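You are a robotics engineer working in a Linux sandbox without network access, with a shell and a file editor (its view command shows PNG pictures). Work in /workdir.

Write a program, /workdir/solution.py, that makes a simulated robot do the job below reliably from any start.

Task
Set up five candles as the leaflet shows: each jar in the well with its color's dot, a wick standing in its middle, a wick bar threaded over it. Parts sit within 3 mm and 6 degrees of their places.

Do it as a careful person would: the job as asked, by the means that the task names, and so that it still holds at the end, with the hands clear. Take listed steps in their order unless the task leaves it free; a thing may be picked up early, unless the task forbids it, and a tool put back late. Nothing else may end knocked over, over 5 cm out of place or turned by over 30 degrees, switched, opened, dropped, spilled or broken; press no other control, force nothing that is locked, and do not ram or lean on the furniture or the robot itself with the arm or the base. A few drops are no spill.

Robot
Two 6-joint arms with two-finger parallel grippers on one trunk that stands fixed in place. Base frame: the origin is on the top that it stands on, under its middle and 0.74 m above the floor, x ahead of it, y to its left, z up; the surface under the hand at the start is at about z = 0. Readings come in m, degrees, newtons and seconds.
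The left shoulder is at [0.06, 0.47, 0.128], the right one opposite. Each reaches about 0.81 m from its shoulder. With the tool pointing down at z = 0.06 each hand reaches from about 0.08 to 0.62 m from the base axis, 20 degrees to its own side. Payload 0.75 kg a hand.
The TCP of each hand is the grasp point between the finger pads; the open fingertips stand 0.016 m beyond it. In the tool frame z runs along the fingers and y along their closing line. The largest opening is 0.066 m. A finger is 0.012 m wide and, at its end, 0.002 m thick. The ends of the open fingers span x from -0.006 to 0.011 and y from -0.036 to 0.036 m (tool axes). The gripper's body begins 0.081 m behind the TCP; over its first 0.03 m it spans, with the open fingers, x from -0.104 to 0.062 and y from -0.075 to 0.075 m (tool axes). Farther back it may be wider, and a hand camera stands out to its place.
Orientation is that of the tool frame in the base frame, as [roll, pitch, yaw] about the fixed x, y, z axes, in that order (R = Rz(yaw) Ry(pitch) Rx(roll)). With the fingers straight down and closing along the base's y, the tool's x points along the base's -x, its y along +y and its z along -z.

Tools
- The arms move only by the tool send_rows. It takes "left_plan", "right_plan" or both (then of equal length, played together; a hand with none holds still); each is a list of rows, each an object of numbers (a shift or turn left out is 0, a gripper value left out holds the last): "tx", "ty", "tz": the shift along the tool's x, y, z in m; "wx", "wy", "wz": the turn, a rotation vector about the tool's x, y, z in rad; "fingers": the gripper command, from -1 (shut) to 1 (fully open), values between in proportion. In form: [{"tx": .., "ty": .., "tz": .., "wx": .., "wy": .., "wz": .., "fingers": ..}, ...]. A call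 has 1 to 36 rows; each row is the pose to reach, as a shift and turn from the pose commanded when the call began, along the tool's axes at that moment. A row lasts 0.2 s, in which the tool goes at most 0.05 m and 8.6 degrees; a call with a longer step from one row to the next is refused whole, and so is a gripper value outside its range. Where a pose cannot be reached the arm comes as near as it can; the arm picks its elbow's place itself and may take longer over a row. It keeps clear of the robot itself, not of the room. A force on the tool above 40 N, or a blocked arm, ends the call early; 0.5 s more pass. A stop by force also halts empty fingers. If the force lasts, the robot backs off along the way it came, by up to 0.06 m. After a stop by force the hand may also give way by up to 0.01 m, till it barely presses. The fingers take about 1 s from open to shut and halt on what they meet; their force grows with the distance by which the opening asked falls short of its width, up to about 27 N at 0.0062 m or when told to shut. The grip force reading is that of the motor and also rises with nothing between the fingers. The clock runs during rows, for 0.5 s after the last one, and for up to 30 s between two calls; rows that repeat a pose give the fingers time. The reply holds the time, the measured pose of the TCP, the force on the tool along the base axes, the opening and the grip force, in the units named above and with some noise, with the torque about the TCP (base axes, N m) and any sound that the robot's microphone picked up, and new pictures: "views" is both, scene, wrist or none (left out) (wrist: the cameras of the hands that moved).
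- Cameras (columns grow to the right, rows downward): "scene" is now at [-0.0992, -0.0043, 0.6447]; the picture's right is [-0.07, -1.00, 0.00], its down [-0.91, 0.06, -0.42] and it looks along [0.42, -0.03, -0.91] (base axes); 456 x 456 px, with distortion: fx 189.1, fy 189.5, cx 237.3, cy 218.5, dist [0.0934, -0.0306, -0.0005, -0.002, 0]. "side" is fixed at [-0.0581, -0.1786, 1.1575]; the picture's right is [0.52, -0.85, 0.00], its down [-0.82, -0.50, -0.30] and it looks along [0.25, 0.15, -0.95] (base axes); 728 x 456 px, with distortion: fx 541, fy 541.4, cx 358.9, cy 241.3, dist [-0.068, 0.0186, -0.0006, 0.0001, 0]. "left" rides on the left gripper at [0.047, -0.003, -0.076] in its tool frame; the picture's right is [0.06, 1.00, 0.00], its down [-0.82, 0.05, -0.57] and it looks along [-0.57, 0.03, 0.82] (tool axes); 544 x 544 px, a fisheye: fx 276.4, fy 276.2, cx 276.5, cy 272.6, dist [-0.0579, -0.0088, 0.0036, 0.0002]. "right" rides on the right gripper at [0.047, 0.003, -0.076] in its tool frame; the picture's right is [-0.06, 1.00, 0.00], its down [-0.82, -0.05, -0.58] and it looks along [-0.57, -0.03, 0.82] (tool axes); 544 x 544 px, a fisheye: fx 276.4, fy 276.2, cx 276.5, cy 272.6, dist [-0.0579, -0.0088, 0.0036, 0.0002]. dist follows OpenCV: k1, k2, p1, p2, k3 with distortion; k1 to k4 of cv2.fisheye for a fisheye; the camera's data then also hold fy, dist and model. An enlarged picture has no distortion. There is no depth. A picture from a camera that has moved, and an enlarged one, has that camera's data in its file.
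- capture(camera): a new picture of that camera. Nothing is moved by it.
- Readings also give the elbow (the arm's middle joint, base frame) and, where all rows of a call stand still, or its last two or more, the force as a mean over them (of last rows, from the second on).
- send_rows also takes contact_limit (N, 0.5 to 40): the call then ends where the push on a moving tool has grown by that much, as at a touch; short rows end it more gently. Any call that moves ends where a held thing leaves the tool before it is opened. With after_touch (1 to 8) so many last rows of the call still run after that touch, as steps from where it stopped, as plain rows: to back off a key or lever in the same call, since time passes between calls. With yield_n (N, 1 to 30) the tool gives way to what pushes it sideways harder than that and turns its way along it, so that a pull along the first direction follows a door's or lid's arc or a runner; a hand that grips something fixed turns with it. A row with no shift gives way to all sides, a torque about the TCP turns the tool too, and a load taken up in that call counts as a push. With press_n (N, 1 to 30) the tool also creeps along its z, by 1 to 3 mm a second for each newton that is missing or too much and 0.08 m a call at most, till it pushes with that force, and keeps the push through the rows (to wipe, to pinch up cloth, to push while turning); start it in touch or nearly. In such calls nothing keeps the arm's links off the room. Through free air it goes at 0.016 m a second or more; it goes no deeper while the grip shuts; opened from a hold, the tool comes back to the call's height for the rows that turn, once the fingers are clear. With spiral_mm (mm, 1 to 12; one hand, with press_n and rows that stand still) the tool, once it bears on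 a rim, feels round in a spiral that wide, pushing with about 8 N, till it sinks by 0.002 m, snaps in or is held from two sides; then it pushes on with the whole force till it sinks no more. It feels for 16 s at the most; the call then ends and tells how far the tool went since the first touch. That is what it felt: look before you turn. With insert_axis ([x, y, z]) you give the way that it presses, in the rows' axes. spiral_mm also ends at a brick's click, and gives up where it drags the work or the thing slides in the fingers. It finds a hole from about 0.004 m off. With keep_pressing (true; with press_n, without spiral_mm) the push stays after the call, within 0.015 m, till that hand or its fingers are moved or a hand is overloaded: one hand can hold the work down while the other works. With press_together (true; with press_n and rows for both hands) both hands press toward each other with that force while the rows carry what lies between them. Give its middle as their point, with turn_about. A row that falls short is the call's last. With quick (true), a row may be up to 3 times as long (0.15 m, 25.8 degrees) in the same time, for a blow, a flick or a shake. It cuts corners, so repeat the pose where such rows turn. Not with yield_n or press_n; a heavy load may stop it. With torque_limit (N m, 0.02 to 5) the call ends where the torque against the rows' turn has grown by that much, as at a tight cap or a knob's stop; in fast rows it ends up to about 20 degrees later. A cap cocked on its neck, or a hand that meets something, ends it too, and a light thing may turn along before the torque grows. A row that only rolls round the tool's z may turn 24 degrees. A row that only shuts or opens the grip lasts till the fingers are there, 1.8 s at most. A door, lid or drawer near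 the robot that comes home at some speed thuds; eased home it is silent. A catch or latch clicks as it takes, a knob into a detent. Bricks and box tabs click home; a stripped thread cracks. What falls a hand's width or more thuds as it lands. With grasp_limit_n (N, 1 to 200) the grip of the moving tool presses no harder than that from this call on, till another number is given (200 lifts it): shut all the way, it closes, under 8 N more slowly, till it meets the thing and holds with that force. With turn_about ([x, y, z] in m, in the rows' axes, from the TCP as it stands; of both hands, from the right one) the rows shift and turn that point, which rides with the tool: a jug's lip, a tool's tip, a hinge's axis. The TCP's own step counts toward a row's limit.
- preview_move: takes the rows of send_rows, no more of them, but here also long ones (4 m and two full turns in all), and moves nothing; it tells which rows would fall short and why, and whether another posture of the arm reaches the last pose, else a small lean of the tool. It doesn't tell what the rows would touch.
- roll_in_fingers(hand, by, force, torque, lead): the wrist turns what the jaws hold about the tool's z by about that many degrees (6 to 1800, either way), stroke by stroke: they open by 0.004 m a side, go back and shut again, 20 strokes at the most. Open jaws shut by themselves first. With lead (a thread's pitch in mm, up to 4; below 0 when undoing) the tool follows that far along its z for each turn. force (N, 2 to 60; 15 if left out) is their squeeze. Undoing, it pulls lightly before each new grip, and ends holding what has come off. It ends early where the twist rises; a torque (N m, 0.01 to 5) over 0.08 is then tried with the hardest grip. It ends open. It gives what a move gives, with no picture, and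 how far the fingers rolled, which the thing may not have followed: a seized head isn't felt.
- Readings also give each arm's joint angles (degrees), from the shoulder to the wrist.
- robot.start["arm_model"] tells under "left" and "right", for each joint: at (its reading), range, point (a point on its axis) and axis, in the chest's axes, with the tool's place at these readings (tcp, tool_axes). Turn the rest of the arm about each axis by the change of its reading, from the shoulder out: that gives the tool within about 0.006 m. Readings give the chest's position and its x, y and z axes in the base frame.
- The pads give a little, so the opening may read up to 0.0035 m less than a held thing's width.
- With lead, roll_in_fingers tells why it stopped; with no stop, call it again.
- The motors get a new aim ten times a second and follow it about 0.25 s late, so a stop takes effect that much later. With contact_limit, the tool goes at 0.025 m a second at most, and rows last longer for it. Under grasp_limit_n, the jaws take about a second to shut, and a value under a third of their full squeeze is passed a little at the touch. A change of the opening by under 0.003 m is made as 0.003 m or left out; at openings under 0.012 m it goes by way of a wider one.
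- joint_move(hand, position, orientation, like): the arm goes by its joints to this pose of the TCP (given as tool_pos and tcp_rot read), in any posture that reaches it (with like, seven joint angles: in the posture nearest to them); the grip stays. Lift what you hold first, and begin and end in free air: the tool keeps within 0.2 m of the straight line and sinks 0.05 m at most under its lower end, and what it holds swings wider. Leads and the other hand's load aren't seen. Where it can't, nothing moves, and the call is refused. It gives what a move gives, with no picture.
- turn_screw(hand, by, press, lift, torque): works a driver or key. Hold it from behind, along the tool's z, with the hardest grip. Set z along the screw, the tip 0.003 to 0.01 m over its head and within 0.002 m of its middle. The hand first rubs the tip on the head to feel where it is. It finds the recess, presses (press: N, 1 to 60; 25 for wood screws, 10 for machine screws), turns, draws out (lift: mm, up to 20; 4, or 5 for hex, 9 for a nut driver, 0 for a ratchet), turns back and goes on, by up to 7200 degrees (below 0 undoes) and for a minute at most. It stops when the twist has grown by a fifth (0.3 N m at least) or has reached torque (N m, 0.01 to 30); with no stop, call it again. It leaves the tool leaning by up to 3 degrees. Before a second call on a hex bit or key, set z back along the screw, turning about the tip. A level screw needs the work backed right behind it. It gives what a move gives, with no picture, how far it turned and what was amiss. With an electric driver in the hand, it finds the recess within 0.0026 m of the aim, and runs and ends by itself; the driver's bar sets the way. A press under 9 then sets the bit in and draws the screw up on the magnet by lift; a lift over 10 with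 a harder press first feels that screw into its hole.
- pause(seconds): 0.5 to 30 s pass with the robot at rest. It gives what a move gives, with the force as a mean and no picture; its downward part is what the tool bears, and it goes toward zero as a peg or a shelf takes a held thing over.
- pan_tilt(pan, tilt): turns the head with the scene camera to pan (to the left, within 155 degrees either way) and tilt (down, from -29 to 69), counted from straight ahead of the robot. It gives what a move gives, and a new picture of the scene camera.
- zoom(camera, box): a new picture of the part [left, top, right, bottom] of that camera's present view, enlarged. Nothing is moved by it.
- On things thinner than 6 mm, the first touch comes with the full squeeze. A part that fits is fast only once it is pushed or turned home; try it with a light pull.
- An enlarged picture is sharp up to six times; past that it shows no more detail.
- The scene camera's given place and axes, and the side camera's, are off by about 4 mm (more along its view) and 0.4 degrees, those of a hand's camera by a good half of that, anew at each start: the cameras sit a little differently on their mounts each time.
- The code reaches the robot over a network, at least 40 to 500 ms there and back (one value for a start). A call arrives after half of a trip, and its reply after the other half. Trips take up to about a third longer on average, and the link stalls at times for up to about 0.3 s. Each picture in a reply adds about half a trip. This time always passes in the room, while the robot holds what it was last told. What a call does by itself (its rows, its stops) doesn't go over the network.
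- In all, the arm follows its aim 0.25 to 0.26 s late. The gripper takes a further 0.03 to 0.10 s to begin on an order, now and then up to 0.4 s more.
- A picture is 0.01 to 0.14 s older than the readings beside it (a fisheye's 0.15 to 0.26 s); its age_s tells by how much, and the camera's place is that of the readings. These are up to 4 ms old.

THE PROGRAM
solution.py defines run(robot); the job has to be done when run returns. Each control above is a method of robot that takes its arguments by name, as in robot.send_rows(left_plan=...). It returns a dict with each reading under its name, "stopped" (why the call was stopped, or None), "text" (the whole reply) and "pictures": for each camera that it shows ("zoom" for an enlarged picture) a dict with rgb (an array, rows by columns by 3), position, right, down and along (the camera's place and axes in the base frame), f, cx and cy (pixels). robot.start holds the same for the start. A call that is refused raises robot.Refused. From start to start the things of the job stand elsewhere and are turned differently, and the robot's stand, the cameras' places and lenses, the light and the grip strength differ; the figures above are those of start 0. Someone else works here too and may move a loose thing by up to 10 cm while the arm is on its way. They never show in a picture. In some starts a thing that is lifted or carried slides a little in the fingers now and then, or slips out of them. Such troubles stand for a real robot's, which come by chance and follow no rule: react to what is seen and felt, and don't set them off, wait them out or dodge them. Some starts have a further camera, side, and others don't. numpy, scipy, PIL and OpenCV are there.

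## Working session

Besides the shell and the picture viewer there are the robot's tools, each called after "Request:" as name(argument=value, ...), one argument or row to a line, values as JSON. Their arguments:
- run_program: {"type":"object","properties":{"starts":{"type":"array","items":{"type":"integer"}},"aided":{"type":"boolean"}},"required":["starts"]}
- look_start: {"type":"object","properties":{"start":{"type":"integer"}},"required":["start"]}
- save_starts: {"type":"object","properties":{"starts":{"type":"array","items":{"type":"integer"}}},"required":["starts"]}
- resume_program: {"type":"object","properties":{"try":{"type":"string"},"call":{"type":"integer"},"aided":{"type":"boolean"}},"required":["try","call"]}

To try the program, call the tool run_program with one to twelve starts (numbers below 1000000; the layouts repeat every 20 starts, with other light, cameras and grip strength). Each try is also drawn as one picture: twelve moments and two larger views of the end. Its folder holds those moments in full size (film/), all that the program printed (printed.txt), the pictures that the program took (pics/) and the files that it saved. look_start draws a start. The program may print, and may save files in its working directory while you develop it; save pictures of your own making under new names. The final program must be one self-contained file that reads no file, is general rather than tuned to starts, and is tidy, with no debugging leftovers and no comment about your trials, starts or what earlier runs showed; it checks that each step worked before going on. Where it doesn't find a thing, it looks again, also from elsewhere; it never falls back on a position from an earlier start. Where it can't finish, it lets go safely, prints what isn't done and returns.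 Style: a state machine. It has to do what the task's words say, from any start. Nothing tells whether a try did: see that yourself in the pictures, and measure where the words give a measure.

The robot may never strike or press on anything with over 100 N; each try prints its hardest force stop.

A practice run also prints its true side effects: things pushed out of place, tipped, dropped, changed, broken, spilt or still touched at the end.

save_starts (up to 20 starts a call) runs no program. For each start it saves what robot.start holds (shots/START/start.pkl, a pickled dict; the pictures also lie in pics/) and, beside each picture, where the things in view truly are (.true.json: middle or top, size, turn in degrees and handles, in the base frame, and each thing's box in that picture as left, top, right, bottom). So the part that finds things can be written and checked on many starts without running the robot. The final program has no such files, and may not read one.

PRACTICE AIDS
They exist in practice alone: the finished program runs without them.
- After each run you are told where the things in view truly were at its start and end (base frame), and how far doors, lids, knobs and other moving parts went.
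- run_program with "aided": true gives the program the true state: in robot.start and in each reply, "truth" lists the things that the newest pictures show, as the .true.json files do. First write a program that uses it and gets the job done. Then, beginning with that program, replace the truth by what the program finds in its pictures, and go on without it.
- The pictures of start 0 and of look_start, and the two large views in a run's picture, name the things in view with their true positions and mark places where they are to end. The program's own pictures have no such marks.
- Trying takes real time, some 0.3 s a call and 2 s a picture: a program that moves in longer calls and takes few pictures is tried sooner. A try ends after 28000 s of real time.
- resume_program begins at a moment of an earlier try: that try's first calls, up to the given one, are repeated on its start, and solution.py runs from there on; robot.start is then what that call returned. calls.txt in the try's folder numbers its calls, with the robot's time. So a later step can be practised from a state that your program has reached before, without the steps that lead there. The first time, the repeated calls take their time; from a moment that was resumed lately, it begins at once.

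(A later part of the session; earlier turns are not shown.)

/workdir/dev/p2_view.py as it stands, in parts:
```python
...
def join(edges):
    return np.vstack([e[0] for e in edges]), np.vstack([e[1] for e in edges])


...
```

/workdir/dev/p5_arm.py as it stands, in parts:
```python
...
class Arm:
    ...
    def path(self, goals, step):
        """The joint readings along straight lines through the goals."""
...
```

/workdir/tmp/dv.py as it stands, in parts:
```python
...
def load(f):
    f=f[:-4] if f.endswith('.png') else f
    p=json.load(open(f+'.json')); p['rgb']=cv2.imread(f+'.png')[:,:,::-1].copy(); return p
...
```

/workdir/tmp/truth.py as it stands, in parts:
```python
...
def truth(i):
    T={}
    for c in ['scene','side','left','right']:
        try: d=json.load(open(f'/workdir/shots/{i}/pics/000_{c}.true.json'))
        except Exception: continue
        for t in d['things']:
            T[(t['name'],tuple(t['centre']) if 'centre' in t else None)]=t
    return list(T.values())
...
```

```bash
cd /workdir && cat dev/p2_view.py dev/p3_parts.py
```

```text
# ---------------------------------------------------------------- pictures

class View:
    """A picture, its lens and the pose T of its camera."""

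    def __init__(self, picture):
        self.rgb = np.asarray(picture['rgb'], np.float32)
        self.smooth = cv2.GaussianBlur(self.rgb, (0, 0), 0.8)
        axes = np.column_stack([picture['right'], picture['down'], picture['along']])
        self.given = pose(picture['position'], Rotation.from_matrix(axes).as_matrix())
        self.T = self.given
        self.f = np.array([picture['f'], picture.get('fy', picture['f'])])
        self.c = np.array([picture['cx'], picture['cy']])
        self.model, self.dist = picture.get('model'), picture.get('dist')
        self.usable = np.zeros(self.rgb.shape[:2], np.uint8)
        self.usable[2:-2, 2:-2] = 1
        if self.model == 'fisheye':
            rows, columns = np.indices(self.usable.shape)
            self.usable[np.hypot(columns - self.c[0], rows - self.c[1]) > 0.96 * self.f[0]] = 0

    def project(self, points):
        """The pixels of points given in the camera's frame."""
        x, y, z = np.moveaxis(np.asarray(points, float), -1, 0)
        if self.model == 'fisheye':
            r = np.maximum(np.hypot(x, y), 1e-9)
            angle = np.minimum(np.arctan2(r, z), 1.6)
            gain = angle * np.polyval(np.r_[self.dist[::-1], 1], angle ** 2) / r
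            u, v = x * gain, y * gain
        else:
            u, v = x / np.maximum(z, 1e-3), y / np.maximum(z, 1e-3)
            if self.model:
                k1, k2, p1, p2, k3 = self.dist
                s = np.minimum(u * u + v * v, 3.0)
                gain = 1 + s * (k1 + s * (k2 + s * k3))
                u, v = (u * gain + 2 * p1 * u * v + p2 * (s + 2 * u * u),
                        v * gain + p1 * (s + 2 * v * v) + 2 * p2 * u * v)
        return np.stack([u, v], -1) * self.f + self.c

    def pixels(self, points):
        return self.project(apply(inv(self.T), points))

    def sees(self, uv):
        return sample(self.usable, uv, cv2.INTER_NEAREST) > 0

    def paint(self, name):
        """1 where the picture has the named colour, else 0."""
        hue, saturation, value = cv2.split(cv2.cvtColor(self.smooth / 255, cv2.COLOR_RGB2HSV))
        (hue0, hue1), (saturation0, saturation1), (value0, value1) = PAINTS[name]
        return (((hue - hue0) % 360 <= hue1 - hue0) & (saturation >= saturation0) & (saturation <= saturation1)
                & (value >= value0) & (value <= value1) & (self.usable > 0)).astype(np.float32)

    def hide(self, points, margin=3):
        """Leaves out of account what lies behind the hull of points in the camera's frame."""
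        hull = cv2.convexHull(np.clip(self.project(points), -5000, 5000).astype(np.int32))
        cv2.fillConvexPoly(self.usable, hull, 0)
        cv2.polylines(self.usable, [hull], True, 0, 2 * margin)


def sample(image, uv, mode=cv2.INTER_LINEAR):
    flat = np.asarray(uv, np.float32).reshape(-1, 2)
    rows = np.resize(flat, (len(flat) // 1000 + 1, 1000, 2))
    values = cv2.remap(image, rows, None, mode).reshape((-1,) + image.shape[2:])
    return values[:len(flat)].reshape(np.shape(uv)[:-1] + image.shape[2:])


def edge_field(image, usable, blur):
    """How surely an edge runs through each pixel, as a vector at twice the edge's angle."""
    gx, gy = cv2.Sobel(image, -1, 1, 0) / 8, cv2.Sobel(image, -1, 0, 1) / 8
    a, b = (gx * gx - gy * gy).sum(-1), 2 * (gx * gy).sum(-1)
    weight = cv2.erode(usable.astype(np.uint8), np.ones((3, 3))) / (np.hypot(a, b) + 16)
    return cv2.GaussianBlur(np.dstack([a * weight, b * weight]), (0, 0), blur)


def doubled(normals):
    return np.c_[normals[:, 0] ** 2 - normals[:, 1] ** 2, 2 * normals[:, 0] * normals[:, 1]]


class Overhead:
    """The level plane at height z as a view shows it; rows run along x, columns along y."""

    def __init__(self, view, z, step, area=TABLE_AREA):
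        self.step = step
        xs, ys = (np.arange(area[0][i], area[1][i], step) for i in (0, 1))
        self.points = grid(xs, ys, [z]).reshape(len(xs), len(ys), 3)
        self.uv = view.pixels(self.points)
        self.usable = view.sees(self.uv)

    def take(self, image):
        return sample(image, self.uv)

    def gather(self, field, points, weights):
        """At each place, the weighted sum of the field at the points that lie so far from it."""
        cells = np.rint(points[:, :2] / self.step).astype(int)
        half = np.abs(cells).max(0)
        kernel = np.zeros(2 * half + 1, np.float32)
        np.add.at(kernel, tuple((cells + half).T), weights)
        return cv2.filter2D(field.astype(np.float32), -1, kernel, borderType=cv2.BORDER_CONSTANT)

    def peaks(self, score, yaws, least, spacing, most):
        """The poses on the table at which score(yaw), a map, is highest."""
        maps = np.array([score(yaw) for yaw in yaws])
        best, found = maps.max(0), []
        while len(found) < most and best.max() > least:
            cell = np.unravel_index(np.argmax(best), best.shape)
            found.append(pose(self.points[cell] * (1, 1, 0), about('z', yaws[np.argmax(maps[:, cell[0], cell[1]])])))
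            best[np.linalg.norm(self.points - self.points[cell], axis=-1) < spacing] = -1
        return found


# ---------------------------------------------------------------- fitting outlines to pictures
# An outline is a function of the eye's place in the thing's own frame.
# It gives the points on the edges to be seen from there, and the edges' directions.

def ring(centre, radius, count, start=0.0, end=2 * np.pi):
    angles = start + (np.arange(count) + 0.5) / count * (end - start)
    out = np.c_[np.cos(angles), np.sin(angles), np.zeros(count)]
    return np.asarray(centre) + radius * out, np.cross(UP, out)


def line(a, b, count):
    a, b = np.asarray(a, float), np.asarray(b, float)
    return a + (np.arange(count)[:, None] + 0.5) / count * (b - a), np.tile(unit(b - a), (count, 1))


def join(edges):
    return np.vstack([e[0] for e in edges]), np.vstack([e[1] for e in edges])


def linearise(view, T, outline):
    """The outline's pixels, their normals, and how the pixels move with a twist of T."""
    M = inv(view.T) @ T
    points, tangents = outline(inv(M)[:3, 3])
    uv = view.project(apply(M, points))
    along = unit(view.project(apply(M, points + 1e-4 * tangents)) - uv)
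    slopes = [(view.project(apply(M @ twist(e), points)) - uv) / 1e-5 for e in np.eye(6) * 1e-5]
    return uv, np.c_[-along[:, 1], along[:, 0]], np.stack(slopes, -1)


def search(view, T, outline, twists, blur):
    """Of the given twists of T, the one that lays the outline best on the picture's edges."""
    uv, normals, slopes = linearise(view, T, outline)
    field, wanted = edge_field(view.smooth, view.usable, blur), doubled(normals)
    scores = np.concatenate([(sample(field, uv + np.einsum('nij,kj->kni', slopes, part)) * wanted).sum((1, 2))
                             for part in np.array_split(twists, 1 + len(twists) // 1000)])
    return T @ twist(twists[np.argmax(scores)])


def nearest_edges(view, uv, normals, reach):
    """How far along each normal an edge lies, how much it counts, and whether the place is in sight."""
    steps = np.arange(-reach - 1, reach + 1.01, 0.5)
    across = uv[:, None] + steps[None, :, None] * normals[:, None]
    along = np.c_[normals[:, 1], -normals[:, 0]][:, None]
    profile = sum(sample(view.smooth, across + k * along) for k in (-1, 0, 1)) / 3
    slope = np.linalg.norm(profile[:, 2:] - profile[:, :-2], axis=-1)
    slope *= view.sees(across[:, 1:-1])
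    before, here, after = slope[:, :-2], slope[:, 1:-1], slope[:, 2:]
    peak = (here >= before) & (here > after) & (here > 2) & (before > 0) & (after > 0)
    k = np.argmax(np.sqrt(here) * peak * np.exp(-0.5 * (steps[2:-2] / reach) ** 2), 1)
    i = np.arange(len(k))
    a, b, c = before[i, k], here[i, k], after[i, k]
    weight = peak[i, k] * np.minimum(b / 10, 1)
    offset = steps[k + 2] + 0.25 * (a - c) / np.minimum(a - 2 * b + c, -1e-6)
    return np.where(weight > 0, offset, 0), weight, view.sees(uv)


class Fit:
    """The pose T near a guess at which an outline lies on the edges in some views.

    spread tells how far the guess may be off, along and about the thing's axes.
    """

    def __init__(self, views, guess, outline, spread, reaches=(6, 4, 3, 2, 2), start=None):
        self.T = guess if start is None else start
        prior = np.diag(1 / np.asarray(spread, float) ** 2)
        for reach in reaches:
            rows = []
            for view in views:
                uv, normals, slopes = linearise(view, self.T, outline)
                rows.append((np.einsum('ni,nij->nj', normals, slopes), *nearest_edges(view, uv, normals, reach)))
            A, offset, weight, seen = map(np.concatenate, zip(*rows))
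            x, moved = np.zeros(6), twist_of(inv(guess) @ self.T)
            for scale in np.geomspace(reach, max(reach / 4, 0.6), 6):
                w = weight / (1 + ((offset - A @ x) / scale) ** 2) ** 2
                self.information = A.T @ (A * w[:, None])
                x = np.linalg.solve(self.information + prior, A.T @ (w * offset) - prior @ moved)
            self.T = self.T @ twist(x)
        self.matched = (weight > 0) & (np.abs(offset - A @ x) < 1) & seen
        self.seen = seen
        self.quality = self.matched.sum() / max(seen.sum(), 0.3 * len(seen))


# ---------------------------------------------------------------- the parts' looks

def well_place(index):
    return np.array([0, (2 - index) * WELL_PITCH, SLATE_TOP])


def slate_outline(eye):
    edges = []
    for index in range(5):
        edges += [ring(well_place(index), WELL_R, 48), ring(well_place(index) + (DOT_X, 0, 0), DOT_R, 20)]
    corners = np.array([(SLATE_NEAR, -SLATE_HALF, SLATE_TOP), (SLATE_FAR, -SLATE_HALF, SLATE_TOP),
                        (SLATE_FAR, SLATE_HALF, SLATE_TOP), (SLATE_NEAR, SLATE_HALF, SLATE_TOP)])
    for a, b in zip(corners, np.roll(corners, -1, 0)):
        if (eye - a) @ np.cross(b - a, UP) < 0:
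            edges.append(line(a, b, int(np.linalg.norm(b - a) / 0.006)))
    return join(edges)


def flanks(eye, radius, low, high, count):
    """The two edges of an upright cylinder, and the angles between which it faces the eye."""
    middle, half = np.arctan2(eye[1], eye[0]), np.arccos(min(radius / np.hypot(eye[0], eye[1]), 1))
    feet = [radius * np.array([np.cos(a), np.sin(a), 0]) for a in (middle - half, middle + half)]
    return [line(p + low * UP, p + high * UP, count) for p in feet], middle - half, middle + half


def jar_outline(eye):
    edges = [ring((JAR_H - 0.001) * UP, radius, 48) for radius in (JAR_R, JAR_INNER_R)]
    if np.hypot(eye[0], eye[1]) > 1.15 * JAR_R:
        sides, start, end = flanks(eye, JAR_R, 0.003, JAR_H - 0.003, 12)
        edges += sides + [ring(0.001 * UP, JAR_R, 24, start, end)]
    return join(edges)


def wick_outline(eye):
    tip = (WICK_H - WICK_R) * UP
    across = unit(np.cross(UP, eye - tip))
    facing = np.column_stack([across, unit(np.cross(eye - tip, across)), unit(eye - tip)])
    points, tangents = ring((0, 0, 0), WICK_R, 10, 0, np.pi)
    edges = [(tip + points @ facing.T, tangents @ facing.T)]
    if np.hypot(eye[0], eye[1]) > 0.012:
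        edges += flanks(eye, WICK_R, 0.014, WICK_H - 0.004, 16)[0]
    behind = np.arctan2(-eye[1], -eye[0])
    return join(edges + [ring(TAB_H * UP, TAB_R, 24, behind + 0.45, behind + 2 * np.pi - 0.45)])


def bar_outline(eye):
    edges = [ring(BAR_H * UP, HOLE_R, 12)]
    for side in (-1, 1):
        x, y = side * BAR_L, side * BAR_W
        edges += [line((-BAR_L, y, BAR_H), (BAR_L, y, BAR_H), 24), line((x, -BAR_W, BAR_H), (x, BAR_W, BAR_H), 8)]
        if side * eye[1] > BAR_W + 0.25 * eye[2]:
            edges.append(line((-0.027, y, BAR_FOOT), (0.027, y, BAR_FOOT), 12))
        if side * eye[0] > BAR_L + 0.25 * eye[2]:
            edges.append(line((x, -BAR_W, 0), (x, BAR_W, 0), 6))
    return join(edges)


def holder_outline(eye):
    corners = np.array([(-1, -1, 1), (1, -1, 1), (1, 1, 1), (-1, 1, 1)]) * (HOLDER_L, HOLDER_W, HOLDER_H)
    edges = []
    for a, b in zip(corners, np.roll(corners, -1, 0)):
        drop = HOLDER_H * UP if (eye - a) @ np.cross(b - a, UP) > 0 else 0
        edges.append(line(a - drop, b - drop, int(np.linalg.norm(b - a) / 0.005)))
    return join(edges)


# ---------------------------------------------------------------- finding the parts

def around(point, reach):
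    return np.array([point[:2] - reach, point[:2] + reach])


def find_slate(view):
    plane, (points, tangents) = Overhead(view, SLATE_TOP, 0.002), slate_outline(UP)
    field = edge_field(plane.take(view.smooth), plane.usable, 1.2)

    def score(yaw):
        R = about('z', yaw)
        wanted = doubled(tangents @ R.T * (1, -1, 0)) / len(points)
        return sum(plane.gather(field[..., k], points @ R.T, wanted[:, k]) for k in (0, 1))

    return [Fit([view], guess, slate_outline, [0.01, 0.01, 0.005, 0.007, 0.007, 0.05])
            for guess in plane.peaks(score, range(-40, 41, 2), 0.1, 1, 1)]


def find_jars(view, colour, area=TABLE_AREA, base=0.0):
    """Fits of upright jars at the places where the picture has their colour all through."""
    painted = view.paint(colour) + 0.45 * (view.usable == 0)
    planes = [Overhead(view, base + z, 0.002, area) for z in (0.004, JAR_H / 2, JAR_H - 0.004)]
    field = np.mean([plane.take(painted) for plane in planes], 0)
    disc = grid(*[np.arange(-JAR_R, JAR_R, 0.002)] * 2)
    disc = disc[np.hypot(*disc.T) < JAR_R]
    fits = []
    for guess in planes[0].peaks(lambda yaw: planes[0].gather(field, disc, 1 / len(disc)), [0], 0.55, 0.05, 3):
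        guess = raised(guess, base)
        shifts = np.arange(-0.018, 0.0181, 0.001)
        start = search(view, guess, jar_outline, grid(shifts, shifts, [0], [0], [0], [0]), 1.5)
        fits.append(Fit([view], guess, jar_outline, [0.01, 0.01, 0.002, 0.004, 0.004, 1e-4], (3, 3, 2, 2), start))
    return fits


def find_blocks(view, paint, size, outline, most, area=TABLE_AREA, base=0.0):
    """Fits of an oblong thing of one colour, of the given half length, half width and height."""
    length, width, height = size
    plane = Overhead(view, base + 0.7 * height, 0.002, area)
    field = plane.take(view.paint(paint))
    points = grid(np.arange(-length - 0.016, length + 0.016, 0.001), np.arange(-width - 0.016, width + 0.016, 0.001), [0])
    beyond = np.maximum(np.abs(points[:, 0]) - length, np.abs(points[:, 1]) - width)
    weights = (beyond < 0) / (beyond < 0).sum() - (beyond > 0.005) / (beyond > 0.005).sum()
    yaws = np.arange(0, 180, 0.2 / length)
    fits = []
    for guess in plane.peaks(lambda yaw: plane.gather(field, points @ about('z', yaw).T, weights), yaws, 0.42, 0.03, most):
        guess = raised(guess, base)
        shifts, turns = np.arange(-0.006, 0.0061, 0.001), np.linspace(-0.005, 0.005, 9) / length
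        start = search(view, guess, outline, grid(shifts, shifts, [0], [0], [0], turns), 1.2)
        fits.append(Fit([view], guess, outline, [0.01, 0.01, 0.002, 0.005, 0.005, 0.2], (3, 3, 2, 2), start))
    return fits


def find_bars(view, area=TABLE_AREA, base=0.0):
    return find_blocks(view, 'light wood', (BAR_L, BAR_W, BAR_H), bar_outline, 9, area, base)


def find_holder(view, area=TABLE_AREA):
    return find_blocks(view, 'dark wood', (HOLDER_L, HOLDER_W, HOLDER_H), holder_outline, 1, area)


def whiteness(view, T):
    """How much of the top of a wick's stem looks white."""
    uv = view.pixels(apply(T, np.linspace(WICK_H - 0.03, WICK_H - 0.003, 12)[:, None] * UP))
    colours = sample(view.rgb, uv)
    return np.mean((colours.min(1) > 150) & (colours[:, 0] > 0.9 * colours.max(1)) & (colours[:, 2] > 0.75 * colours.max(1)))


def find_wick(view, guess, reach=0.008):
    shifts = np.arange(-reach, reach + 1e-4, 0.0005)
    start = search(view, guess, wick_outline, grid(shifts, shifts, [0], [0], [0], [0]), 1.2)
    return Fit([view], guess, wick_outline, [0.01, 0.01, 0.001, 0.02, 0.02, 1e-4], (3, 3, 2, 2), start)


def find_leaflets(view):
    """Poses of the standing leaflets, from the white foot of their front."""
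    plane = Overhead(view, 0, 0.004)
    white, table = plane.take(view.paint('white')), plane.take(view.paint('table'))
    along, ends = np.arange(-LEAFLET_L, LEAFLET_L, 0.002), np.r_[-0.24:-0.218:0.002, 0.22:0.242:0.002]
    strips = [(white, grid([0.004, 0.008], along, [0]), 0.5), (table, grid([-0.012, -0.008], along, [0]), 0.5),
              (white, grid([0.004, 0.008], ends, [0]), -0.2)]

    def score(yaw):
        return sum(plane.gather(field, points @ about('z', yaw).T, weight / len(points)) for field, points, weight in strips)

    return [T @ pose((LEAFLET_W, 0, 0)) for T in plane.peaks(score, range(-30, 31), 0.62, 0.3, 2)]
```

```bash
cd /workdir && cat dev/p4_hand.py dev/p5_arm.py dev/x_exp.py dev/rec.py
```

```text
# ---------------------------------------------------------------- the hand's shape, in the tool frame
# A finger's points are given in millimetres, their y counted outward from its tip's inner face.

FULL_OPENING = 0.066
FINGER_EDGES = [((7.1, 0.1, 16.8), (-0.9, 0.1, 16.8), 5), ((-1.9, 0.1, 16.8), (-19.1, 4.9, -33.2), 20),
                ((8.1, 2.0, 16.8), (14.4, 14.4, -13.2), 14)]
FINGER_BLADE = [(8.1, 0, 16.8), (8.1, 2, 16.8), (-1.9, 0, 16.8), (14.4, 14.4, -13.2), (21, 27.5, -45),
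                (-10.5, 2.5, -8), (-19.1, 4.9, -33.2), (-27.5, 7.2, -58), (0, 6, -60)]
FINGER_ROOT = [(29, 6, -49), (31, 22, -50), (23, 26, -58), (26, 5.5, -57), (-18, 6.5, -70), (10, 34, -69)]


def on_finger(points, opening, side):
    return (np.asarray(points) / 1000 + (0, opening / 2, 0)) * (1, side, 1)


def finger_outline(opening):
    return join([line(*on_finger((a, b), opening, side), count) for a, b, count in FINGER_EDGES for side in (-1, 1)])


def hand_hulls(opening):
    """Convex pieces that cover what a hand's camera sees of the hand."""
    rail = grid([-0.02, 0.02], np.linspace(-0.075, 0.075, 7), [-0.068, -0.09])
    return [rail] + [on_finger(piece, opening, side) for piece in (FINGER_BLADE, FINGER_ROOT) for side in (-1, 1)]


def hand_points(opening):
    """Points on the outside of the hand."""
    finger = [(x, y, z) for z in (16.8, 8, 0, -10, -20, -32, -45, -58, -70)
              for x in (-2 - 0.34 * (16.8 - z), 3, 30 if z < -40 else 8 + 0.21 * (16.8 - z))
              for y in (0.1 * (16.8 - z), 2 + 0.41 * (16.8 - z))]
    body = [grid([-0.035, 0, 0.03], np.linspace(-0.075, 0.075, 7), [-0.072, -0.1, -0.13]),
            grid([0.04, 0.062], [-0.014, 0.014], [-0.068, -0.095]),
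            grid([-0.106, -0.085, -0.06], [-0.024, 0, 0.024], [-0.081, -0.11, -0.14]),
            grid([-0.04, 0.04], [-0.04, 0.04], [-0.16, -0.2])]
    return np.vstack([on_finger(finger, opening, side) for side in (-1, 1)] + body)


# ---------------------------------------------------------------- an arm

class Blocked(Exception):
    """A move did not run to its end."""


class Arm:
    """One arm. Its poses are true ones: the readings, corrected by what its camera has seen of the slate."""

    JOINTS = [0, 1, 3, 4, 5, 6]
    ROW_KEYS = ('tx', 'ty', 'tz', 'wx', 'wy', 'wz')
    # Joint offsets, the shift of the base, the shift and the turn of the camera on its mount.
    ERROR_SPREAD = np.r_[np.radians([1.5, 1.5, 1.5, 3, 3, 3]), 0.006, 0.006, 0.002, [0.002] * 3, [0.004] * 3]

    def __init__(self, robot, side):
        self.robot, self.side = robot, side
        self.sign = 1 if side == 'left' else -1
        model, chest = robot.start['arm_model'][side], np.array(robot.start['chest position'])
        self.q0 = np.radians(model['at'])[self.JOINTS]
        self.limits = np.radians(model['range'])[self.JOINTS]
        self.points = np.array(model['point'])[self.JOINTS] + chest
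        self.axes = unit(np.array(model['axis'])[self.JOINTS])
        self.home = pose(model['tcp'] + chest, Rotation.from_matrix(np.transpose(model['tool_axes'])).as_matrix())
        self.shoulder = self.points[1]
        self.read(robot.start)
        self.aim = self.q
        self.nominal_mount = inv(self.forward(self.q)) @ View(robot.start['pictures'][side]).given
        self.errors, self.expected_errors = np.zeros(15), np.zeros(15)
        self.error_spread = self.ERROR_SPREAD.copy()
        self.sightings = []
        self.learned_lag = np.zeros((2, 6))

    def chain(self, q):
        """The tool's pose and the joints' axes and points at the angles q, by the arm's nominal model."""
        T, axes, points = np.eye(4), [], []
        for axis, point, angle in zip(self.axes, self.points, q - self.q0):
            axes.append(T[:3, :3] @ axis)
            points.append(apply(T, point))
            R = turn(axis * angle)
            T = T @ pose(point - R @ point, R)
        return T @ self.home, np.array(axes), np.array(points)

    def forward(self, q):
        return self.chain(q)[0]

    def inverse(self, goal, q):
        for _ in range(20):
            T, axes, points = self.chain(q)
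            J = np.vstack([np.cross(axes, T[:3, 3] - points).T, axes.T])
            miss = np.r_[goal[:3, 3] - T[:3, 3], turn_of(goal[:3, :3] @ T[:3, :3].T)]
            if np.abs(miss).max() < 1e-5:
                return q
            step = np.linalg.solve(J.T @ J + 1e-8 * np.eye(6), J.T @ miss)
            q = q + step / max(1, np.abs(step).max() / 0.4)
        return None

    def true(self, q, errors=None):
        errors = self.errors if errors is None else errors
        return pose(errors[6:9]) @ self.forward(q + errors[:6])

    def mount(self, errors=None):
        errors = self.errors if errors is None else errors
        return pose(errors[9:12], turn(errors[12:])) @ self.nominal_mount

    @property
    def tool(self):
        return self.true(self.q)

    def stretch(self, T):
        return np.linalg.norm(apply(T, (0, 0, -0.2)) - self.shoulder)

    def solve(self, T, near=None):
        """The joint readings at which the tool is truly at T, or None if it can't be."""
        if not 0.14 < self.stretch(T) < 0.592:
            return None
        if near is None:
            waist = -self.sign * heading(apply(T, (0, 0, -0.2)) - self.shoulder)
            near = np.radians([waist, 10, 90, 0, 80, wrap(waist + self.sign * heading(-T[:3, 0]))])
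        q = self.inverse(pose(-self.errors[6:9]) @ T, near + self.errors[:6])
        if q is None:
            return None
        q = q - self.errors[:6]
        margin = np.radians(4)
        return q if (q > self.limits[:, 0] + margin).all() and (q < self.limits[:, 1] - margin).all() else None

    def read(self, reply):
        self.angles = reply[self.side + '_joint angles']
        self.opening = reply[self.side + '_opening']
        turned = Rotation.from_euler('xyz', reply[self.side + '_tcp_rot'], degrees=True).as_matrix()
        coarse = np.radians(self.angles)[self.JOINTS]
        fine = self.inverse(pose(reply[self.side + '_tool_pos'], turned), coarse)
        self.q = coarse if fine is None else fine

    # -- its camera

    def view(self, picture):
        view = View(picture)
        q = self.inverse(view.given @ inv(self.nominal_mount), self.q)
        self.q = view.q = self.q if q is None else q
        view.T = self.tool @ self.mount()
        for hull in hand_hulls(self.opening):
            view.hide(apply(inv(self.mount()), hull))
        return view

    def look(self):
        return self.view(self.robot.capture(camera=self.side)['pictures'][self.side])

    def find_mount(self):
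        """Measures from the look of its own fingers how the camera sits on the hand."""
        view = View(self.robot.capture(camera=self.side)['pictures'][self.side])
        view.T, edges = self.nominal_mount, finger_outline(self.opening)
        shifts = np.arange(-0.009, 0.0091, 0.001)
        start = search(view, np.eye(4), lambda eye: edges, grid(shifts, shifts, shifts, [0], [0], [0]), 2)
        fit = Fit([view], np.eye(4), lambda eye: edges, [0.01] * 3 + [0.004] * 3, start=start)
        if fit.quality > 0.6:
            self.expected_errors[9:] = self.errors[9:] = twist_of(inv(fit.T))
            self.error_spread[9:12] = 0.0003

    def learn(self, view, fit, slate):
        """Refines the arm's errors with a fit of the slate, whose place is known, to a view."""
        covariance = np.linalg.inv(fit.information / 0.25 + np.eye(6)) + np.diag([0.0005] * 3 + [0.002] * 3) ** 2
        weight = np.linalg.cholesky(np.linalg.inv(covariance)).T
        self.sightings.append((view.q, inv(view.T) @ fit.T, weight))

        def misses(errors):
            return np.array([w @ twist_of(inv(slate) @ self.true(q, errors) @ self.mount(errors) @ seen)
                             for q, seen, w in self.sightings[-30:]])

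        prior = 1 / self.error_spread ** 2
        for _ in range(2):
            miss = misses(self.errors)
            J = np.stack([(misses(self.errors + e) - miss) / 1e-5 for e in np.eye(15) * 1e-5], -1)
            trust = 1 / (1 + (miss ** 2).sum(1) / 30) if len(miss) > 3 else np.ones(len(miss))
            H = np.einsum('n,nki,nkj->ij', trust, J, J) + np.diag(prior)
            g = np.einsum('n,nki,nk->i', trust, J, miss) + prior * (self.errors - self.expected_errors)
            self.errors = self.errors - np.linalg.solve(H, g)
        seen = inv(view.T) @ fit.T
        view.T = self.true(view.q) @ self.mount()
        return view.T @ seen

    # -- its moves

    def lag(self, q):
        """By how much an aim must lead each joint to move it down (row 0) and up (row 1)."""
        T, axes, points = self.chain(q)
        moment = 0.85 * points[2] + 1.45 * points[4] + 0.08 * T[:3, 2] - 2.3 * points[1]
        load = axes[1] @ np.cross(moment, -UP)
        return np.radians([[-0.12, -0.65 - 2.2 * load, -0.72, -0.15, -0.2, -0.2],
                           [0.12, -0.2 * load, 0.1, 0.15, 0.12, 0.2]]) + self.learned_lag

    def jump(self, T):
        """Goes to a pose by the joints, which also sets the command anew."""
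        orientation = Rotation.from_matrix(T[:3, :3]).as_euler('xyz', degrees=True).tolist()
        self.read(self.robot.joint_move(hand=self.side, position=T[:3, 3].tolist(),
                                        orientation=orientation, like=self.angles))
        self.aim = self.inverse(T, self.q)

    def send(self, aims, fingers=None, **options):
        """Commands a row for each of the joint aims."""
        rows, last = [], self.aim
        for aim in aims:
            step = twist_of(inv(self.forward(last)) @ self.forward(aim))
            count = int(max(np.linalg.norm(step[:3]) / 0.04, np.linalg.norm(step[3:]) / 0.13)) + 1
            rows += [last + (aim - last) * (k + 1) / count for k in range(count)]
            last = aim
        while rows:
            count = next((k for k, q in enumerate(rows[:36]) if np.abs(q - self.aim).sum() > 2.6), 36)
            part, rows = rows[:count], rows[count:]
            start = inv(self.forward(self.aim))
            plan = [dict(zip(self.ROW_KEYS, twist_of(start @ self.forward(q)).tolist())) for q in part]
            if fingers is not None:
                plan[0]['fingers'] = fingers
            reply = self.robot.send_rows(**{self.side + '_plan': plan}, **options)
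            self.read(reply)
            self.aim = part[-1]
            if reply['stopped'] or 'as far as the arm can' in reply['text']:
                self.aim = self.q
                raise Blocked(reply['stopped'] or 'out of reach')

    def path(self, goals, step):
        """The joint readings along straight lines through the goals."""
        path = [self.q]
        for goal in goals:
            start, end = path[-1], self.solve(goal)
            if end is None:
                raise Blocked('out of reach')
            origin = self.true(start)[:3, 3]
            count = int(max(np.linalg.norm(goal[:3, 3] - origin) / step, np.abs(end - start).max() / 0.11)) + 1
            for t in np.arange(1, count + 1) / count:
                q = start + t * (end - start)
                straight = self.solve(pose(origin + t * (goal[:3, 3] - origin), self.true(q)[:3, :3]), q)
                path.append(q if straight is None else straight)
        return path

    def move(self, *goals, speed=0.12, opening=None):
        """Goes through the goals, leading each joint by its friction, and eases into the last."""
        path = self.path(goals, 0.2 * speed)
        aims, lead = [], self.aim - self.q
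        for last, q in zip(path, path[1:]):
            low, high = self.lag(q)
            lead = np.where(q - last > 3e-4, high, np.where(last - q > 3e-4, low, lead))
            aims.append(q + lead)
        before = ([self.aim] + aims)[-2]
        aims[-1:] = [before + t * (aims[-1] - before) for t in (0.5, 0.8, 0.95, 1, 1)]
        self.send(aims, None if opening is None else opening / 0.033 - 1)

    def grip(self, opening, **options):
        self.send([self.aim] * 2, opening / 0.033 - 1, **options)


def park(a):
    a.move(tool_pose((.25,.44*a.sign,.26)),speed=.15,opening=.066)
def scene_zoom(robot,wide,P,half):
    corners=wide.pixels(np.asarray(P)+grid([-half,half],[-half,half],[0]))
    c=(corners.min(0)+corners.max(0))/2; r=min(np.ptp(corners,axis=0).max()/2,227); c=np.clip(c,r,455-r)
    return View(robot.zoom(camera='scene',box=[int(v) for v in(*(c-r),*(c+r))])['pictures']['zoom'])
def see_slate(a,S,view):
    eye=apply(inv(S),view.T[:3,3]); start=S
    if len(a.sightings)<3:
        lim=8 if not a.sightings else 4; g=np.radians(np.arange(-lim,lim+.1,.6))
        w=grid(g,g,np.radians(np.arange(-lim,lim+1,2)))@view.T[:3,:3].T@S[:3,:3]
        start=search(view,S,slate_outline,np.c_[np.cross(eye,w),w],3)
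        f=Fit([view],start,slate_outline,[.02]*3+[.1]*3,(10,8,5,3,2,2))
    else: f=Fit([view],S,slate_outline,[.005]*3+[.02]*3,(8,5,3,2,2))
    return f
def calibrate(robot,a,S):
    along=np.clip(apply(inv(S),a.shoulder)[1],-.12,.12)
    for yaw,tilt,h,dy in((0,15,.27,0),(-45,0,.22,0),(45,10,.22,.08),(0,30,.2,.2),(-30,15,.2,.2),(20,0,.21,0)):
        c=apply(S,(0,along+a.sign*-dy*(a.sign<0),0)); az=heading(c-a.shoulder); T=tool_pose((0,0,0),az+yaw,tilt)
        eye=c+(0,0,h)-about('z',az+yaw)@(h*np.tan(np.radians(tilt+8)),0,0); T[:3,3]=eye-(T@a.nominal_mount)[:3,3]
        while a.stretch(T)>.57: T[:3,3]-=about('z',az)@(.01,0,0)
        a.move(T,speed=.15); v=a.look(); f=see_slate(a,S,v); e=twist_of(inv(S)@f.T)
        if f.quality>.6: a.learn(v,f,S)
        robot.note('cal',a.side,f.quality,f.matched.sum(),e,a.errors.copy(),twist_of(inv(T)@a.tool))
def run(robot):
    arms=[Arm(robot,s) for s in('left','right')]
    for a in arms:
        park(a); a.jump(tool_pose((.25,.44*a.sign,.26)))
    r=robot.pan_tilt(pan=-10,tilt=60); wide=View(r['pictures']['scene']); truth=r['truth']
    tiles=[scene_zoom(robot,wide,(.29,y,0),.27) for y in(.2,-.1,-.42)]
    f=find_slate(tiles[1]); S=pose(f.T[:3,3]*(1,1,0),about('z',heading(f.T[:3,0]))); robot.note('slate',S,f.T,f.quality)
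    for a in arms:
        a.move(tool_pose((.22,.25*a.sign,.2),-50*a.sign)); a.find_mount(); calibrate(robot,a,S)
        n=0
        for t in truth:
            c=np.array(t.get('centre') or t.get('middle')); name=t['name']
            if (c[1]>-.03)!=(a.sign>0) or not any(k in name for k in('jar','wick bar','waxed')): continue
            if 'waxed' in name:
                n+=1
                if n%2==0: continue
            yaw=heading(c-a.shoulder)
            if 'bar' in name: yaw+=wrap(t['yaw']+90-yaw,180)
            for tilt in(0,10,20,30,None):
                if tilt is None: break
                T=tool_pose((c[0],c[1],.14 if 'waxed' in name else .125),yaw,tilt)
                if 'jar' in name and a.sign<0 and tilt<20 and c[0]>.33: continue
                if a.stretch(T)<.58 and a.solve(raised(T,.02)) is not None: break
            if tilt is None: continue
            up=a.tool.copy(); up[2,3]=max(up[2,3],.145)
            a.move(up,raised(T,.02),T,speed=.15); v=a.look(); robot.note('look',name,c,t['yaw'],v.T,a.mount(),a.opening)
        a.move(raised(a.tool,.02)); park(a)


import pickle as _pickle, traceback as _tb
class Recorder:
    def __init__(self, robot):
        self._robot, self._log, self.start, self.Refused = robot, [], robot.start, robot.Refused
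        self._log.append(('start', {}, dict(robot.start)))
    def __getattr__(self, name):
        def call(**k):
            try: r = getattr(self._robot, name)(**k)
            except self.Refused as e:
                self._log.append((name, k, str(e))); raise
            self._log.append((name, k, {**r, 'pictures': {c: {a: b for a, b in p.items() if a != 'rgb'} for c, p in (r.get('pictures') or {}).items()}}))
            return r
        return call
    def note(self, *a): self._log.append(('note', {}, a))
_inner = run
def run(robot):
    r = Recorder(robot)
    try: _inner(r)
    except Exception: print(_tb.format_exc()[-900:])
    finally: _pickle.dump(r._log, open('log.pkl', 'wb'))
```

```bash
cd /workdir && cat /tmp/exp.py | head -120; cat tmp/dv.py tmp/ds.py tmp/truth.py tmp/mont.py; cat dev/build.sh
```

```text
import pickle
def nudge(a,G,mode):
    T,J=a.jacobian(a.q); e=np.r_[G[:3,3]-T[:3,3],turn_of(G[:3,:3]@T[:3,:3].T)]
    ed=a.edges(a.q); mid=ed.mean(0); side=np.sign(a.aim-a.q-mid)
    W=1/np.array([1e-4,1e-4,6e-4,.012,.012,.012]); dq=np.linalg.solve(J,e); free=np.ones(6,bool)
    if mode>=1:
        free[1:3]=(dq[1:3]*side[1:3]>0)|(np.abs(dq[1:3])>np.radians(.4))
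        if mode>=2: free[0]=abs(dq[0])>np.radians(.3); free[2]&=abs(dq[2])>np.radians(.1)
        dq=np.zeros(6); dq[free]=np.linalg.lstsq(J[:,free]*W[:,None],e*W,rcond=None)[0]
    free&=np.abs(dq)>np.radians(.03)
    aim=np.where(free,a.q+dq+np.where(dq>0,ed[1],ed[0]),a.q+mid if mode>=1 else a.aim)
    big=np.abs(aim-a.aim).max()>np.radians(.8)
    fr=(.25,.5,.68,.8,.88,.94,.98,1,1) if big else (.35,.65,.85,.95,1,1)
    a.send([a.aim+(aim-a.aim)*f for f in fr])
    lag=a.aim-a.q
    for j in np.flatnonzero(free):
        d=int(dq[j]>0); a.learned[d,j]+=.4*(lag[j]-ed[d,j])
def run(robot):
    rng=np.random.default_rng(1); a=Arm(robot,'right'); l=Arm(robot,'left'); log=[]
    l.jump(tool_pose((.25,.42,.25)))
    for base,yaw,tilt in(((.26,-.10,.16),60,10),((.21,-.35,.12),0,0)):
      for mode in (0,1,2):
        for trial in range(4):
            a.jump(tool_pose(np.array(base)+rng.normal(0,.02,3)+(0,0,.04),yaw,tilt))
            p=np.array(base)+(0,0,.012); hist=[]
            for it in range(12):
                if it==3: p[:2]+=rng.normal(0,.001,2)
                if it>=6: p[2]-=.003
                G=tool_pose(p,yaw,tilt); nudge(a,G,mode)
                hist.append((a.q,a.aim,a.inverse(G,a.q),G[:3,3]-a.reading[:3,3],a.learned.copy()))
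            log.append((base,mode,trial,hist))
    pickle.dump(log,open('fr.pkl','wb'))
import sys,json,glob,pickle,time
src=''.join(open(f).read() for f in sorted(glob.glob('/workdir/dev/p[1-9]_*.py')))
exec(compile(src,'prog','exec'))
from mont import mont
from truth import truth
np.set_printoptions(precision=2,suppress=True,linewidth=200)
def load(f):
    f=f[:-4] if f.endswith('.png') else f
    p=json.load(open(f+'.json')); p['rgb']=cv2.imread(f+'.png')[:,:,::-1].copy(); return p
def bgr(v): return np.clip(v.rgb[:,:,::-1],0,255).astype(np.uint8).copy()
def draw(v,T,outline,im=None,k=1,col=None):
    if im is None: im=cv2.resize(bgr(v),None,fx=k,fy=k,interpolation=cv2.INTER_CUBIC)
    uv,n,_=linearise(v,T,outline); off,w,seen=nearest_edges(v,uv,n,2)
    for p,o,ww,s in zip(uv,off,w,seen):
        if np.abs(p).max()<3000: cv2.circle(im,tuple(int(((a+.5)*k-.5)*8) for a in p),7,col or ((255,0,255) if not s else (0,255,255) if ww>0 and abs(o)<1 else (0,0,255)),-1,shift=3)
    return im
def crop(im,v,P,half,k=1):
    c=(v.pixels(P)*k).astype(int); im=cv2.copyMakeBorder(im,half,half,half,half,0); c=np.clip(c,0,im.shape[0]-2*half)
    return im[c[1]:c[1]+2*half,c[0]:c[0]+2*half]
def read_log(run):
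    run=sorted(glob.glob(f'/workdir/runs/{run}*'),key=len)[0]
    log=pickle.load(open(run+'/log.pkl','rb')); files=[f for f in sorted(glob.glob(run+'/pics/*.png'),key=lambda f:int(f.split('/')[-1].split('_')[0])) if '/000_' not in f]
    for n,k,r in log[1:]:
        if isinstance(r,dict):
            for c,p in r['pictures'].items():
                f=files.pop(0) if files else None; p['file']=f
                assert f is None or f.endswith(c+'.png'),(f,c)
    return log
def pic(p): return p if 'rgb' in p else {**p,'rgb':cv2.imread(p['file'])[:,:,::-1].copy()}
class Start:
    def __init__(s,log): s.start=log[0][2]
from dv import *
def dataset(s):
    log=read_log(f'013_start{s}'); tiles=[]; looks=[]; last=None
    for n,k,r in log[1:]:
        if n=='pan_tilt': tr=r['truth']
        if n=='zoom': tiles.append(View(pic(r['pictures']['zoom'])))
        if n=='capture': last=r
        if n=='note' and r[0]=='slate':
            S=r[1]
            for v in tiles: v.T=S@inv(r[2])@v.T
        if n=='note' and r[0]=='look':
            v=View(pic(list(last['pictures'].values())[0])); v.T=r[4]
            for h in hand_hulls(r[6]): v.hide(apply(inv(r[5]),h))
            looks.append((r[1],r[2],r[3],v))
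    nominal=np.array([.21+.05*round((S[0,3]-.21)/.05),.05*round(S[1,3]/.05),0]); W=S@pose(-nominal)
    things=[(t['name'],apply(W,t['centre']),t['yaw']+heading(W[:3,0])) for t in tr]
    return S,tiles,[(n,apply(W,c),y+heading(W[:3,0]),v) for n,c,y,v in looks],things
SS=(0,2,4,7,10,13,17,19)
import json,glob,numpy as np
def truth(i):
    T={}
    for c in ['scene','side','left','right']:
        try: d=json.load(open(f'/workdir/shots/{i}/pics/000_{c}.true.json'))
        except Exception: continue
        for t in d['things']:
            T[(t['name'],tuple(t['centre']) if 'centre' in t else None)]=t
    return list(T.values())
if __name__=='__main__':
    names=set()
    for i in range(20):
        T=truth(i)
        print('---',i)
        for t in T: names.add((t['name'],tuple(t.get('size',[]))))
        print(' jars',' '.join(f"{t['name'][:3]}({t['centre'][0]:.3f},{t['centre'][1]:.3f})" for t in T if 'jar' in t['name']))
        print(' bars',' '.join(f"({t['centre'][0]:.3f},{t['centre'][1]:.3f},{t['yaw']:.0f})" for t in T if 'bar' in t['name']))
        print(' wick',' '.join(f"({t['centre'][0]:.3f},{t['centre'][1]:.3f})" for t in T if 'waxed' in t['name']))
        print(' oth',[(t['name'],t['centre'],t['yaw']) for t in T if not any(k in t['name'] for k in ['jar','bar','waxed'])])
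    print(names)
import cv2,sys,numpy as np
def mont(files,out,cols=4,size=None,label=True):
    ims=[cv2.imread(x) if isinstance(x,str) else x for x in files]
    H=size or max(i.shape[0] for i in ims)
    res=[]
    for f,i in zip(files,ims):
        s=H/max(i.shape[:2]); i=cv2.resize(i,None,fx=s,fy=s,interpolation=cv2.INTER_AREA if s<1 else cv2.INTER_CUBIC)
        c=np.zeros((H,H,3),np.uint8); c[:i.shape[0],:i.shape[1]]=i[:H,:H]
        if label and isinstance(f,str): cv2.putText(c,f.split('/')[-1][:-4],(3,14),0,0.5,(0,0,255),1)
        res.append(c)
    while len(res)%cols: res.append(np.zeros_like(res[0]))
    cv2.imwrite(out,np.vstack([np.hstack(res[i:i+cols]) for i in range(0,len(res),cols)]))
if __name__=='__main__':
    mont(sys.argv[4:],sys.argv[1],int(sys.argv[2]),int(sys.argv[3]))
#!/bin/sh
cd /workdir/dev; cat p[1-9]_*.py $1 rec.py > ../solution.py
```

View /workdir/start0/pics/000_side.png

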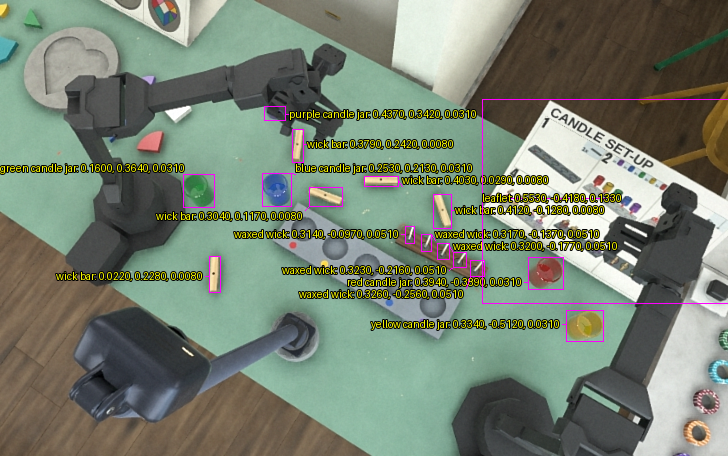

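View /workdir/start0/pics/000_scene.png

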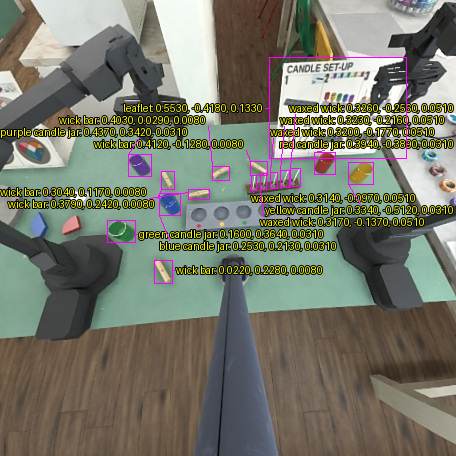

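```bash
cd /workdir && python3 - <<'E'
import sys; sys.path.insert(0,'tmp')
from truth import truth
for i in range(20):
    T=truth(i)
    s=f'{i}: '+' '.join(f"{t['name'][:1]}({t['centre'][0]:.2f},{t['centre'][1]:.2f})" for t in T if 'jar' in t['name'])
    s+=' | '+' '.join(f"({t['centre'][0]:.2f},{t['centre'][1]:.2f},{t['yaw']:.0f})" for t in T if 'bar' in t['name'])
    w=sorted([t['centre'] for t in T if 'waxed' in t['name']],key=lambda c:c[1])
    s+=f' | w({w[0][0]:.2f},{w[0][1]:.2f})-({w[-1][0]:.2f},{w[-1][1]:.2f})'
    s+=' '+' '.join(f"{t['name'][:5]}({t['centre'][0]:.2f},{t['centre'][1]:.2f},{t['yaw']:.0f})" for t in T if not any(k in t['name'] for k in ['jar','bar','waxed']))
    print(s)
E
python3 - <<'E'
import pickle
for i in (0,1,2):
    d=pickle.load(open(f'/workdir/shots/{i}/start.pkl','rb'))
    print(d['text'][:0], [k for k in d.keys()])
    break
E
ls shots | head -30; cat runs/013_start0/calls.txt | head -5; ls runs/013_start0
```

```text
0: r(0.39,-0.39) y(0.33,-0.51) g(0.16,0.36) b(0.25,0.21) p(0.44,0.34) | (0.41,-0.13,-133) (0.02,0.23,32) (0.30,0.12,100) (0.38,0.24,27) (0.40,0.03,-59) | w(0.33,-0.26)-(0.31,-0.10) leafl(0.55,-0.42,-92)
1: r(0.38,-0.42) y(0.26,-0.51) g(0.10,0.25) b(0.36,0.20) p(0.30,0.32) | (0.38,0.07,87) (0.37,-0.06,163) (0.38,-0.00,1) (0.48,-0.11,-64) (0.49,0.01,-84) | w(0.39,-0.34)-(0.38,-0.18) pouri(0.25,-0.10,-90)
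2: r(0.44,-0.45) y(0.26,-0.41) g(0.53,0.24) b(0.31,0.29) p(0.23,0.17) | (0.40,0.06,-89) (0.48,-0.06,38) (0.40,-0.04,-70) (0.34,0.17,-156) (0.45,0.11,-89) | w(0.39,-0.35)-(0.42,-0.19) wick (0.41,-0.27,-100)
3: r(0.23,-0.50) y(0.21,-0.40) g(0.40,0.32) b(0.19,0.26) p(0.30,0.35) | (0.32,0.15,13) (0.34,0.10,-2) (0.47,0.10,125) (0.29,0.02,93) (0.41,-0.06,-47) | w(0.32,-0.27)-(0.31,-0.11) wick (0.31,-0.19,-87)
4: r(0.24,-0.47) y(0.32,-0.58) g(0.13,0.12) b(0.33,0.10) p(0.39,0.22) | (0.44,-0.05,-4) (0.23,0.12,-29) (0.28,0.20,-162) (0.39,-0.14,67) (0.34,-0.15,89) | w(0.40,-0.43)-(0.42,-0.28) leafl(0.58,-0.44,-92)
5: r(0.28,-0.51) y(0.24,-0.63) g(0.15,0.21) b(0.31,0.15) p(0.33,0.26) | (0.37,-0.15,150) (0.11,0.12,-173) (0.50,0.06,-10) (0.36,-0.05,-177) (0.35,0.03,82) | w(0.33,-0.38)-(0.38,-0.23) white(0.31,0.45,-105)
6: r(0.25,-0.54) y(0.35,-0.53) g(0.28,0.22) b(0.47,0.27) p(0.36,0.39) | (0.36,0.05,-26) (0.50,0.12,126) (0.37,0.19,123) (0.46,-0.07,-84) (0.37,-0.09,8) | w(0.36,-0.31)-(0.40,-0.15) pouri(0.25,-0.10,-90)
7: r(0.34,-0.41) y(0.42,-0.42) g(0.13,0.22) b(0.29,0.22) p(0.24,0.34) | (0.38,-0.04,18) (0.48,0.06,153) (0.47,-0.17,-96) (0.54,0.16,26) (0.37,-0.09,170) | w(0.36,-0.33)-(0.41,-0.17) pouri(0.25,-0.10,-90)
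8: r(0.21,-0.50) y(0.34,-0.45) g(0.07,0.14) b(0.32,0.10) p(0.22,0.23) | (0.37,-0.01,-168) (0.40,0.22,-87) (0.32,-0.12,-59) (0.31,-0.05,-178) (0.47,0.09,39) | w(0.37,-0.35)-(0.36,-0.19) pouri(0.20,-0.10,-90)
9: r(0.27,-0.51) y(0.30,-0.39) g(0.13,0.27) b(0.37,0.24) p(0.32,0.39) | (0.44,-0.06,23) (0.34,0.14,-146) (0.48,0.03,-116) (0.32,0.03,171) (0.32,-0.07,-158) | w(0.30,-0.29)-(0.31,-0.13) wick (0.30,-0.21,-95)
10: r(0.40,-0.62) y(0.20,-0.62) g(0.21,-0.03) b(0.32,-0.04) p(0.30,0.18) | (0.27,0.09,121) (0.52,-0.07,16) (0.46,0.00,-48) (0.50,-0.23,96) (0.41,-0.24,40) | w(0.35,-0.54)-(0.37,-0.38) wick (0.36,-0.46,-100)
11: r(0.26,-0.50) y(0.32,-0.62) g(0.22,0.09) b(0.32,0.08) p(0.27,0.24) | (0.52,0.08,23) (0.44,-0.12,148) (0.36,-0.09,78) (0.53,-0.09,-149) (0.47,-0.21,-23) | w(0.37,-0.42)-(0.36,-0.27) purpl(0.37,0.51,110)
12: r(0.36,-0.43) y(0.21,-0.56) g(0.14,0.13) b(0.36,0.21) p(0.40,0.36) | (0.39,0.10,10) (0.48,0.03,-174) (0.43,-0.10,32) (0.48,-0.02,21) (0.56,0.11,-60) | w(0.36,-0.33)-(0.35,-0.17) pouri(0.25,-0.10,-90)
13: r(0.17,-0.37) y(0.41,-0.48) g(0.12,0.14) b(0.53,0.25) p(0.24,0.32) | (0.48,0.07,-107) (0.46,-0.17,-66) (0.33,0.21,-175) (0.41,-0.02,173) (0.41,0.18,121) | w(0.35,-0.31)-(0.36,-0.15) leafl(0.61,-0.41,-90)
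14: r(0.26,-0.57) y(0.23,-0.48) g(0.28,0.14) b(0.31,-0.03) p(0.16,0.29) | (0.37,0.21,-141) (0.43,-0.18,-30) (0.39,0.13,-36) (0.33,-0.10,-4) (0.42,-0.01,-92) | w(0.32,-0.41)-(0.35,-0.25) white(0.31,0.45,-105)
15: r(0.42,-0.54) y(0.32,-0.47) g(0.37,0.30) b(0.34,0.19) p(0.13,0.23) | (0.46,0.18,-61) (0.44,0.03,-154) (0.41,0.11,21) (0.40,-0.04,-17) (0.40,-0.13,-148) | w(0.37,-0.36)-(0.41,-0.21) pouri(0.25,-0.10,-90)
16: r(0.28,-0.42) y(0.35,-0.51) g(0.26,0.14) b(0.15,0.16) p(0.47,0.30) | (0.39,0.12,-102) (0.45,-0.17,-19) (0.35,-0.13,65) (0.39,-0.06,4) (0.38,0.02,107) | w(0.41,-0.41)-(0.37,-0.26) pouri(0.25,-0.15,-90)
17: r(0.39,-0.52) y(0.20,-0.44) g(0.26,0.17) b(0.12,0.03) p(0.34,0.26) | (0.37,0.04,92) (0.50,0.04,20) (0.42,-0.05,6) (0.40,-0.10,4) (0.43,-0.16,-155) | w(0.43,-0.41)-(0.38,-0.25) leafl(0.58,-0.45,-90)
18: r(0.40,-0.40) y(0.31,-0.49) g(0.14,0.32) b(0.07,0.12) p(0.39,0.30) | (0.38,0.13,-5) (0.43,0.05,-163) (0.19,0.18,-8) (0.47,-0.12,45) (0.37,-0.06,-129) | w(0.35,-0.33)-(0.38,-0.17) leafl(0.56,-0.42,-89)
19: r(0.08,-0.31) y(0.25,-0.45) g(0.15,0.26) b(0.25,0.32) p(0.34,0.36) | (0.30,0.19,43) (0.51,0.17,105) (0.32,0.07,-20) (0.34,-0.00,4) (0.33,-0.06,1) | w(0.36,-0.30)-(0.34,-0.15) pouri(0.20,-0.10,-90)
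 ['stopped', 'text', 't', 'left_tool_pos', 'left_tcp_rot', 'left_force', 'left_ft_torque', 'left_opening', 'left_grip_force', 'left_joint angles', 'left_elbow', 'right_tool_pos', 'right_tcp_rot', 'right_force', 'right_ft_torque', 'right_opening', 'right_grip_force', 'right_joint angles', 'right_elbow', 'chest position', 'chest axes', 'head pan, tilt', 'pictures', 'arm_model']
0
1
10
11
12
13
14
15
16
17
18
19
2
3
4
5
6
7
8
9
1 2.4 s send_rows
2 4.0 s send_rows
3 4.8 s joint_move
4 7.2 s send_rows
5 8.0 s joint_move
calls.txt
film
film.png
log.pkl
pics
printed.txt
solution.py
```

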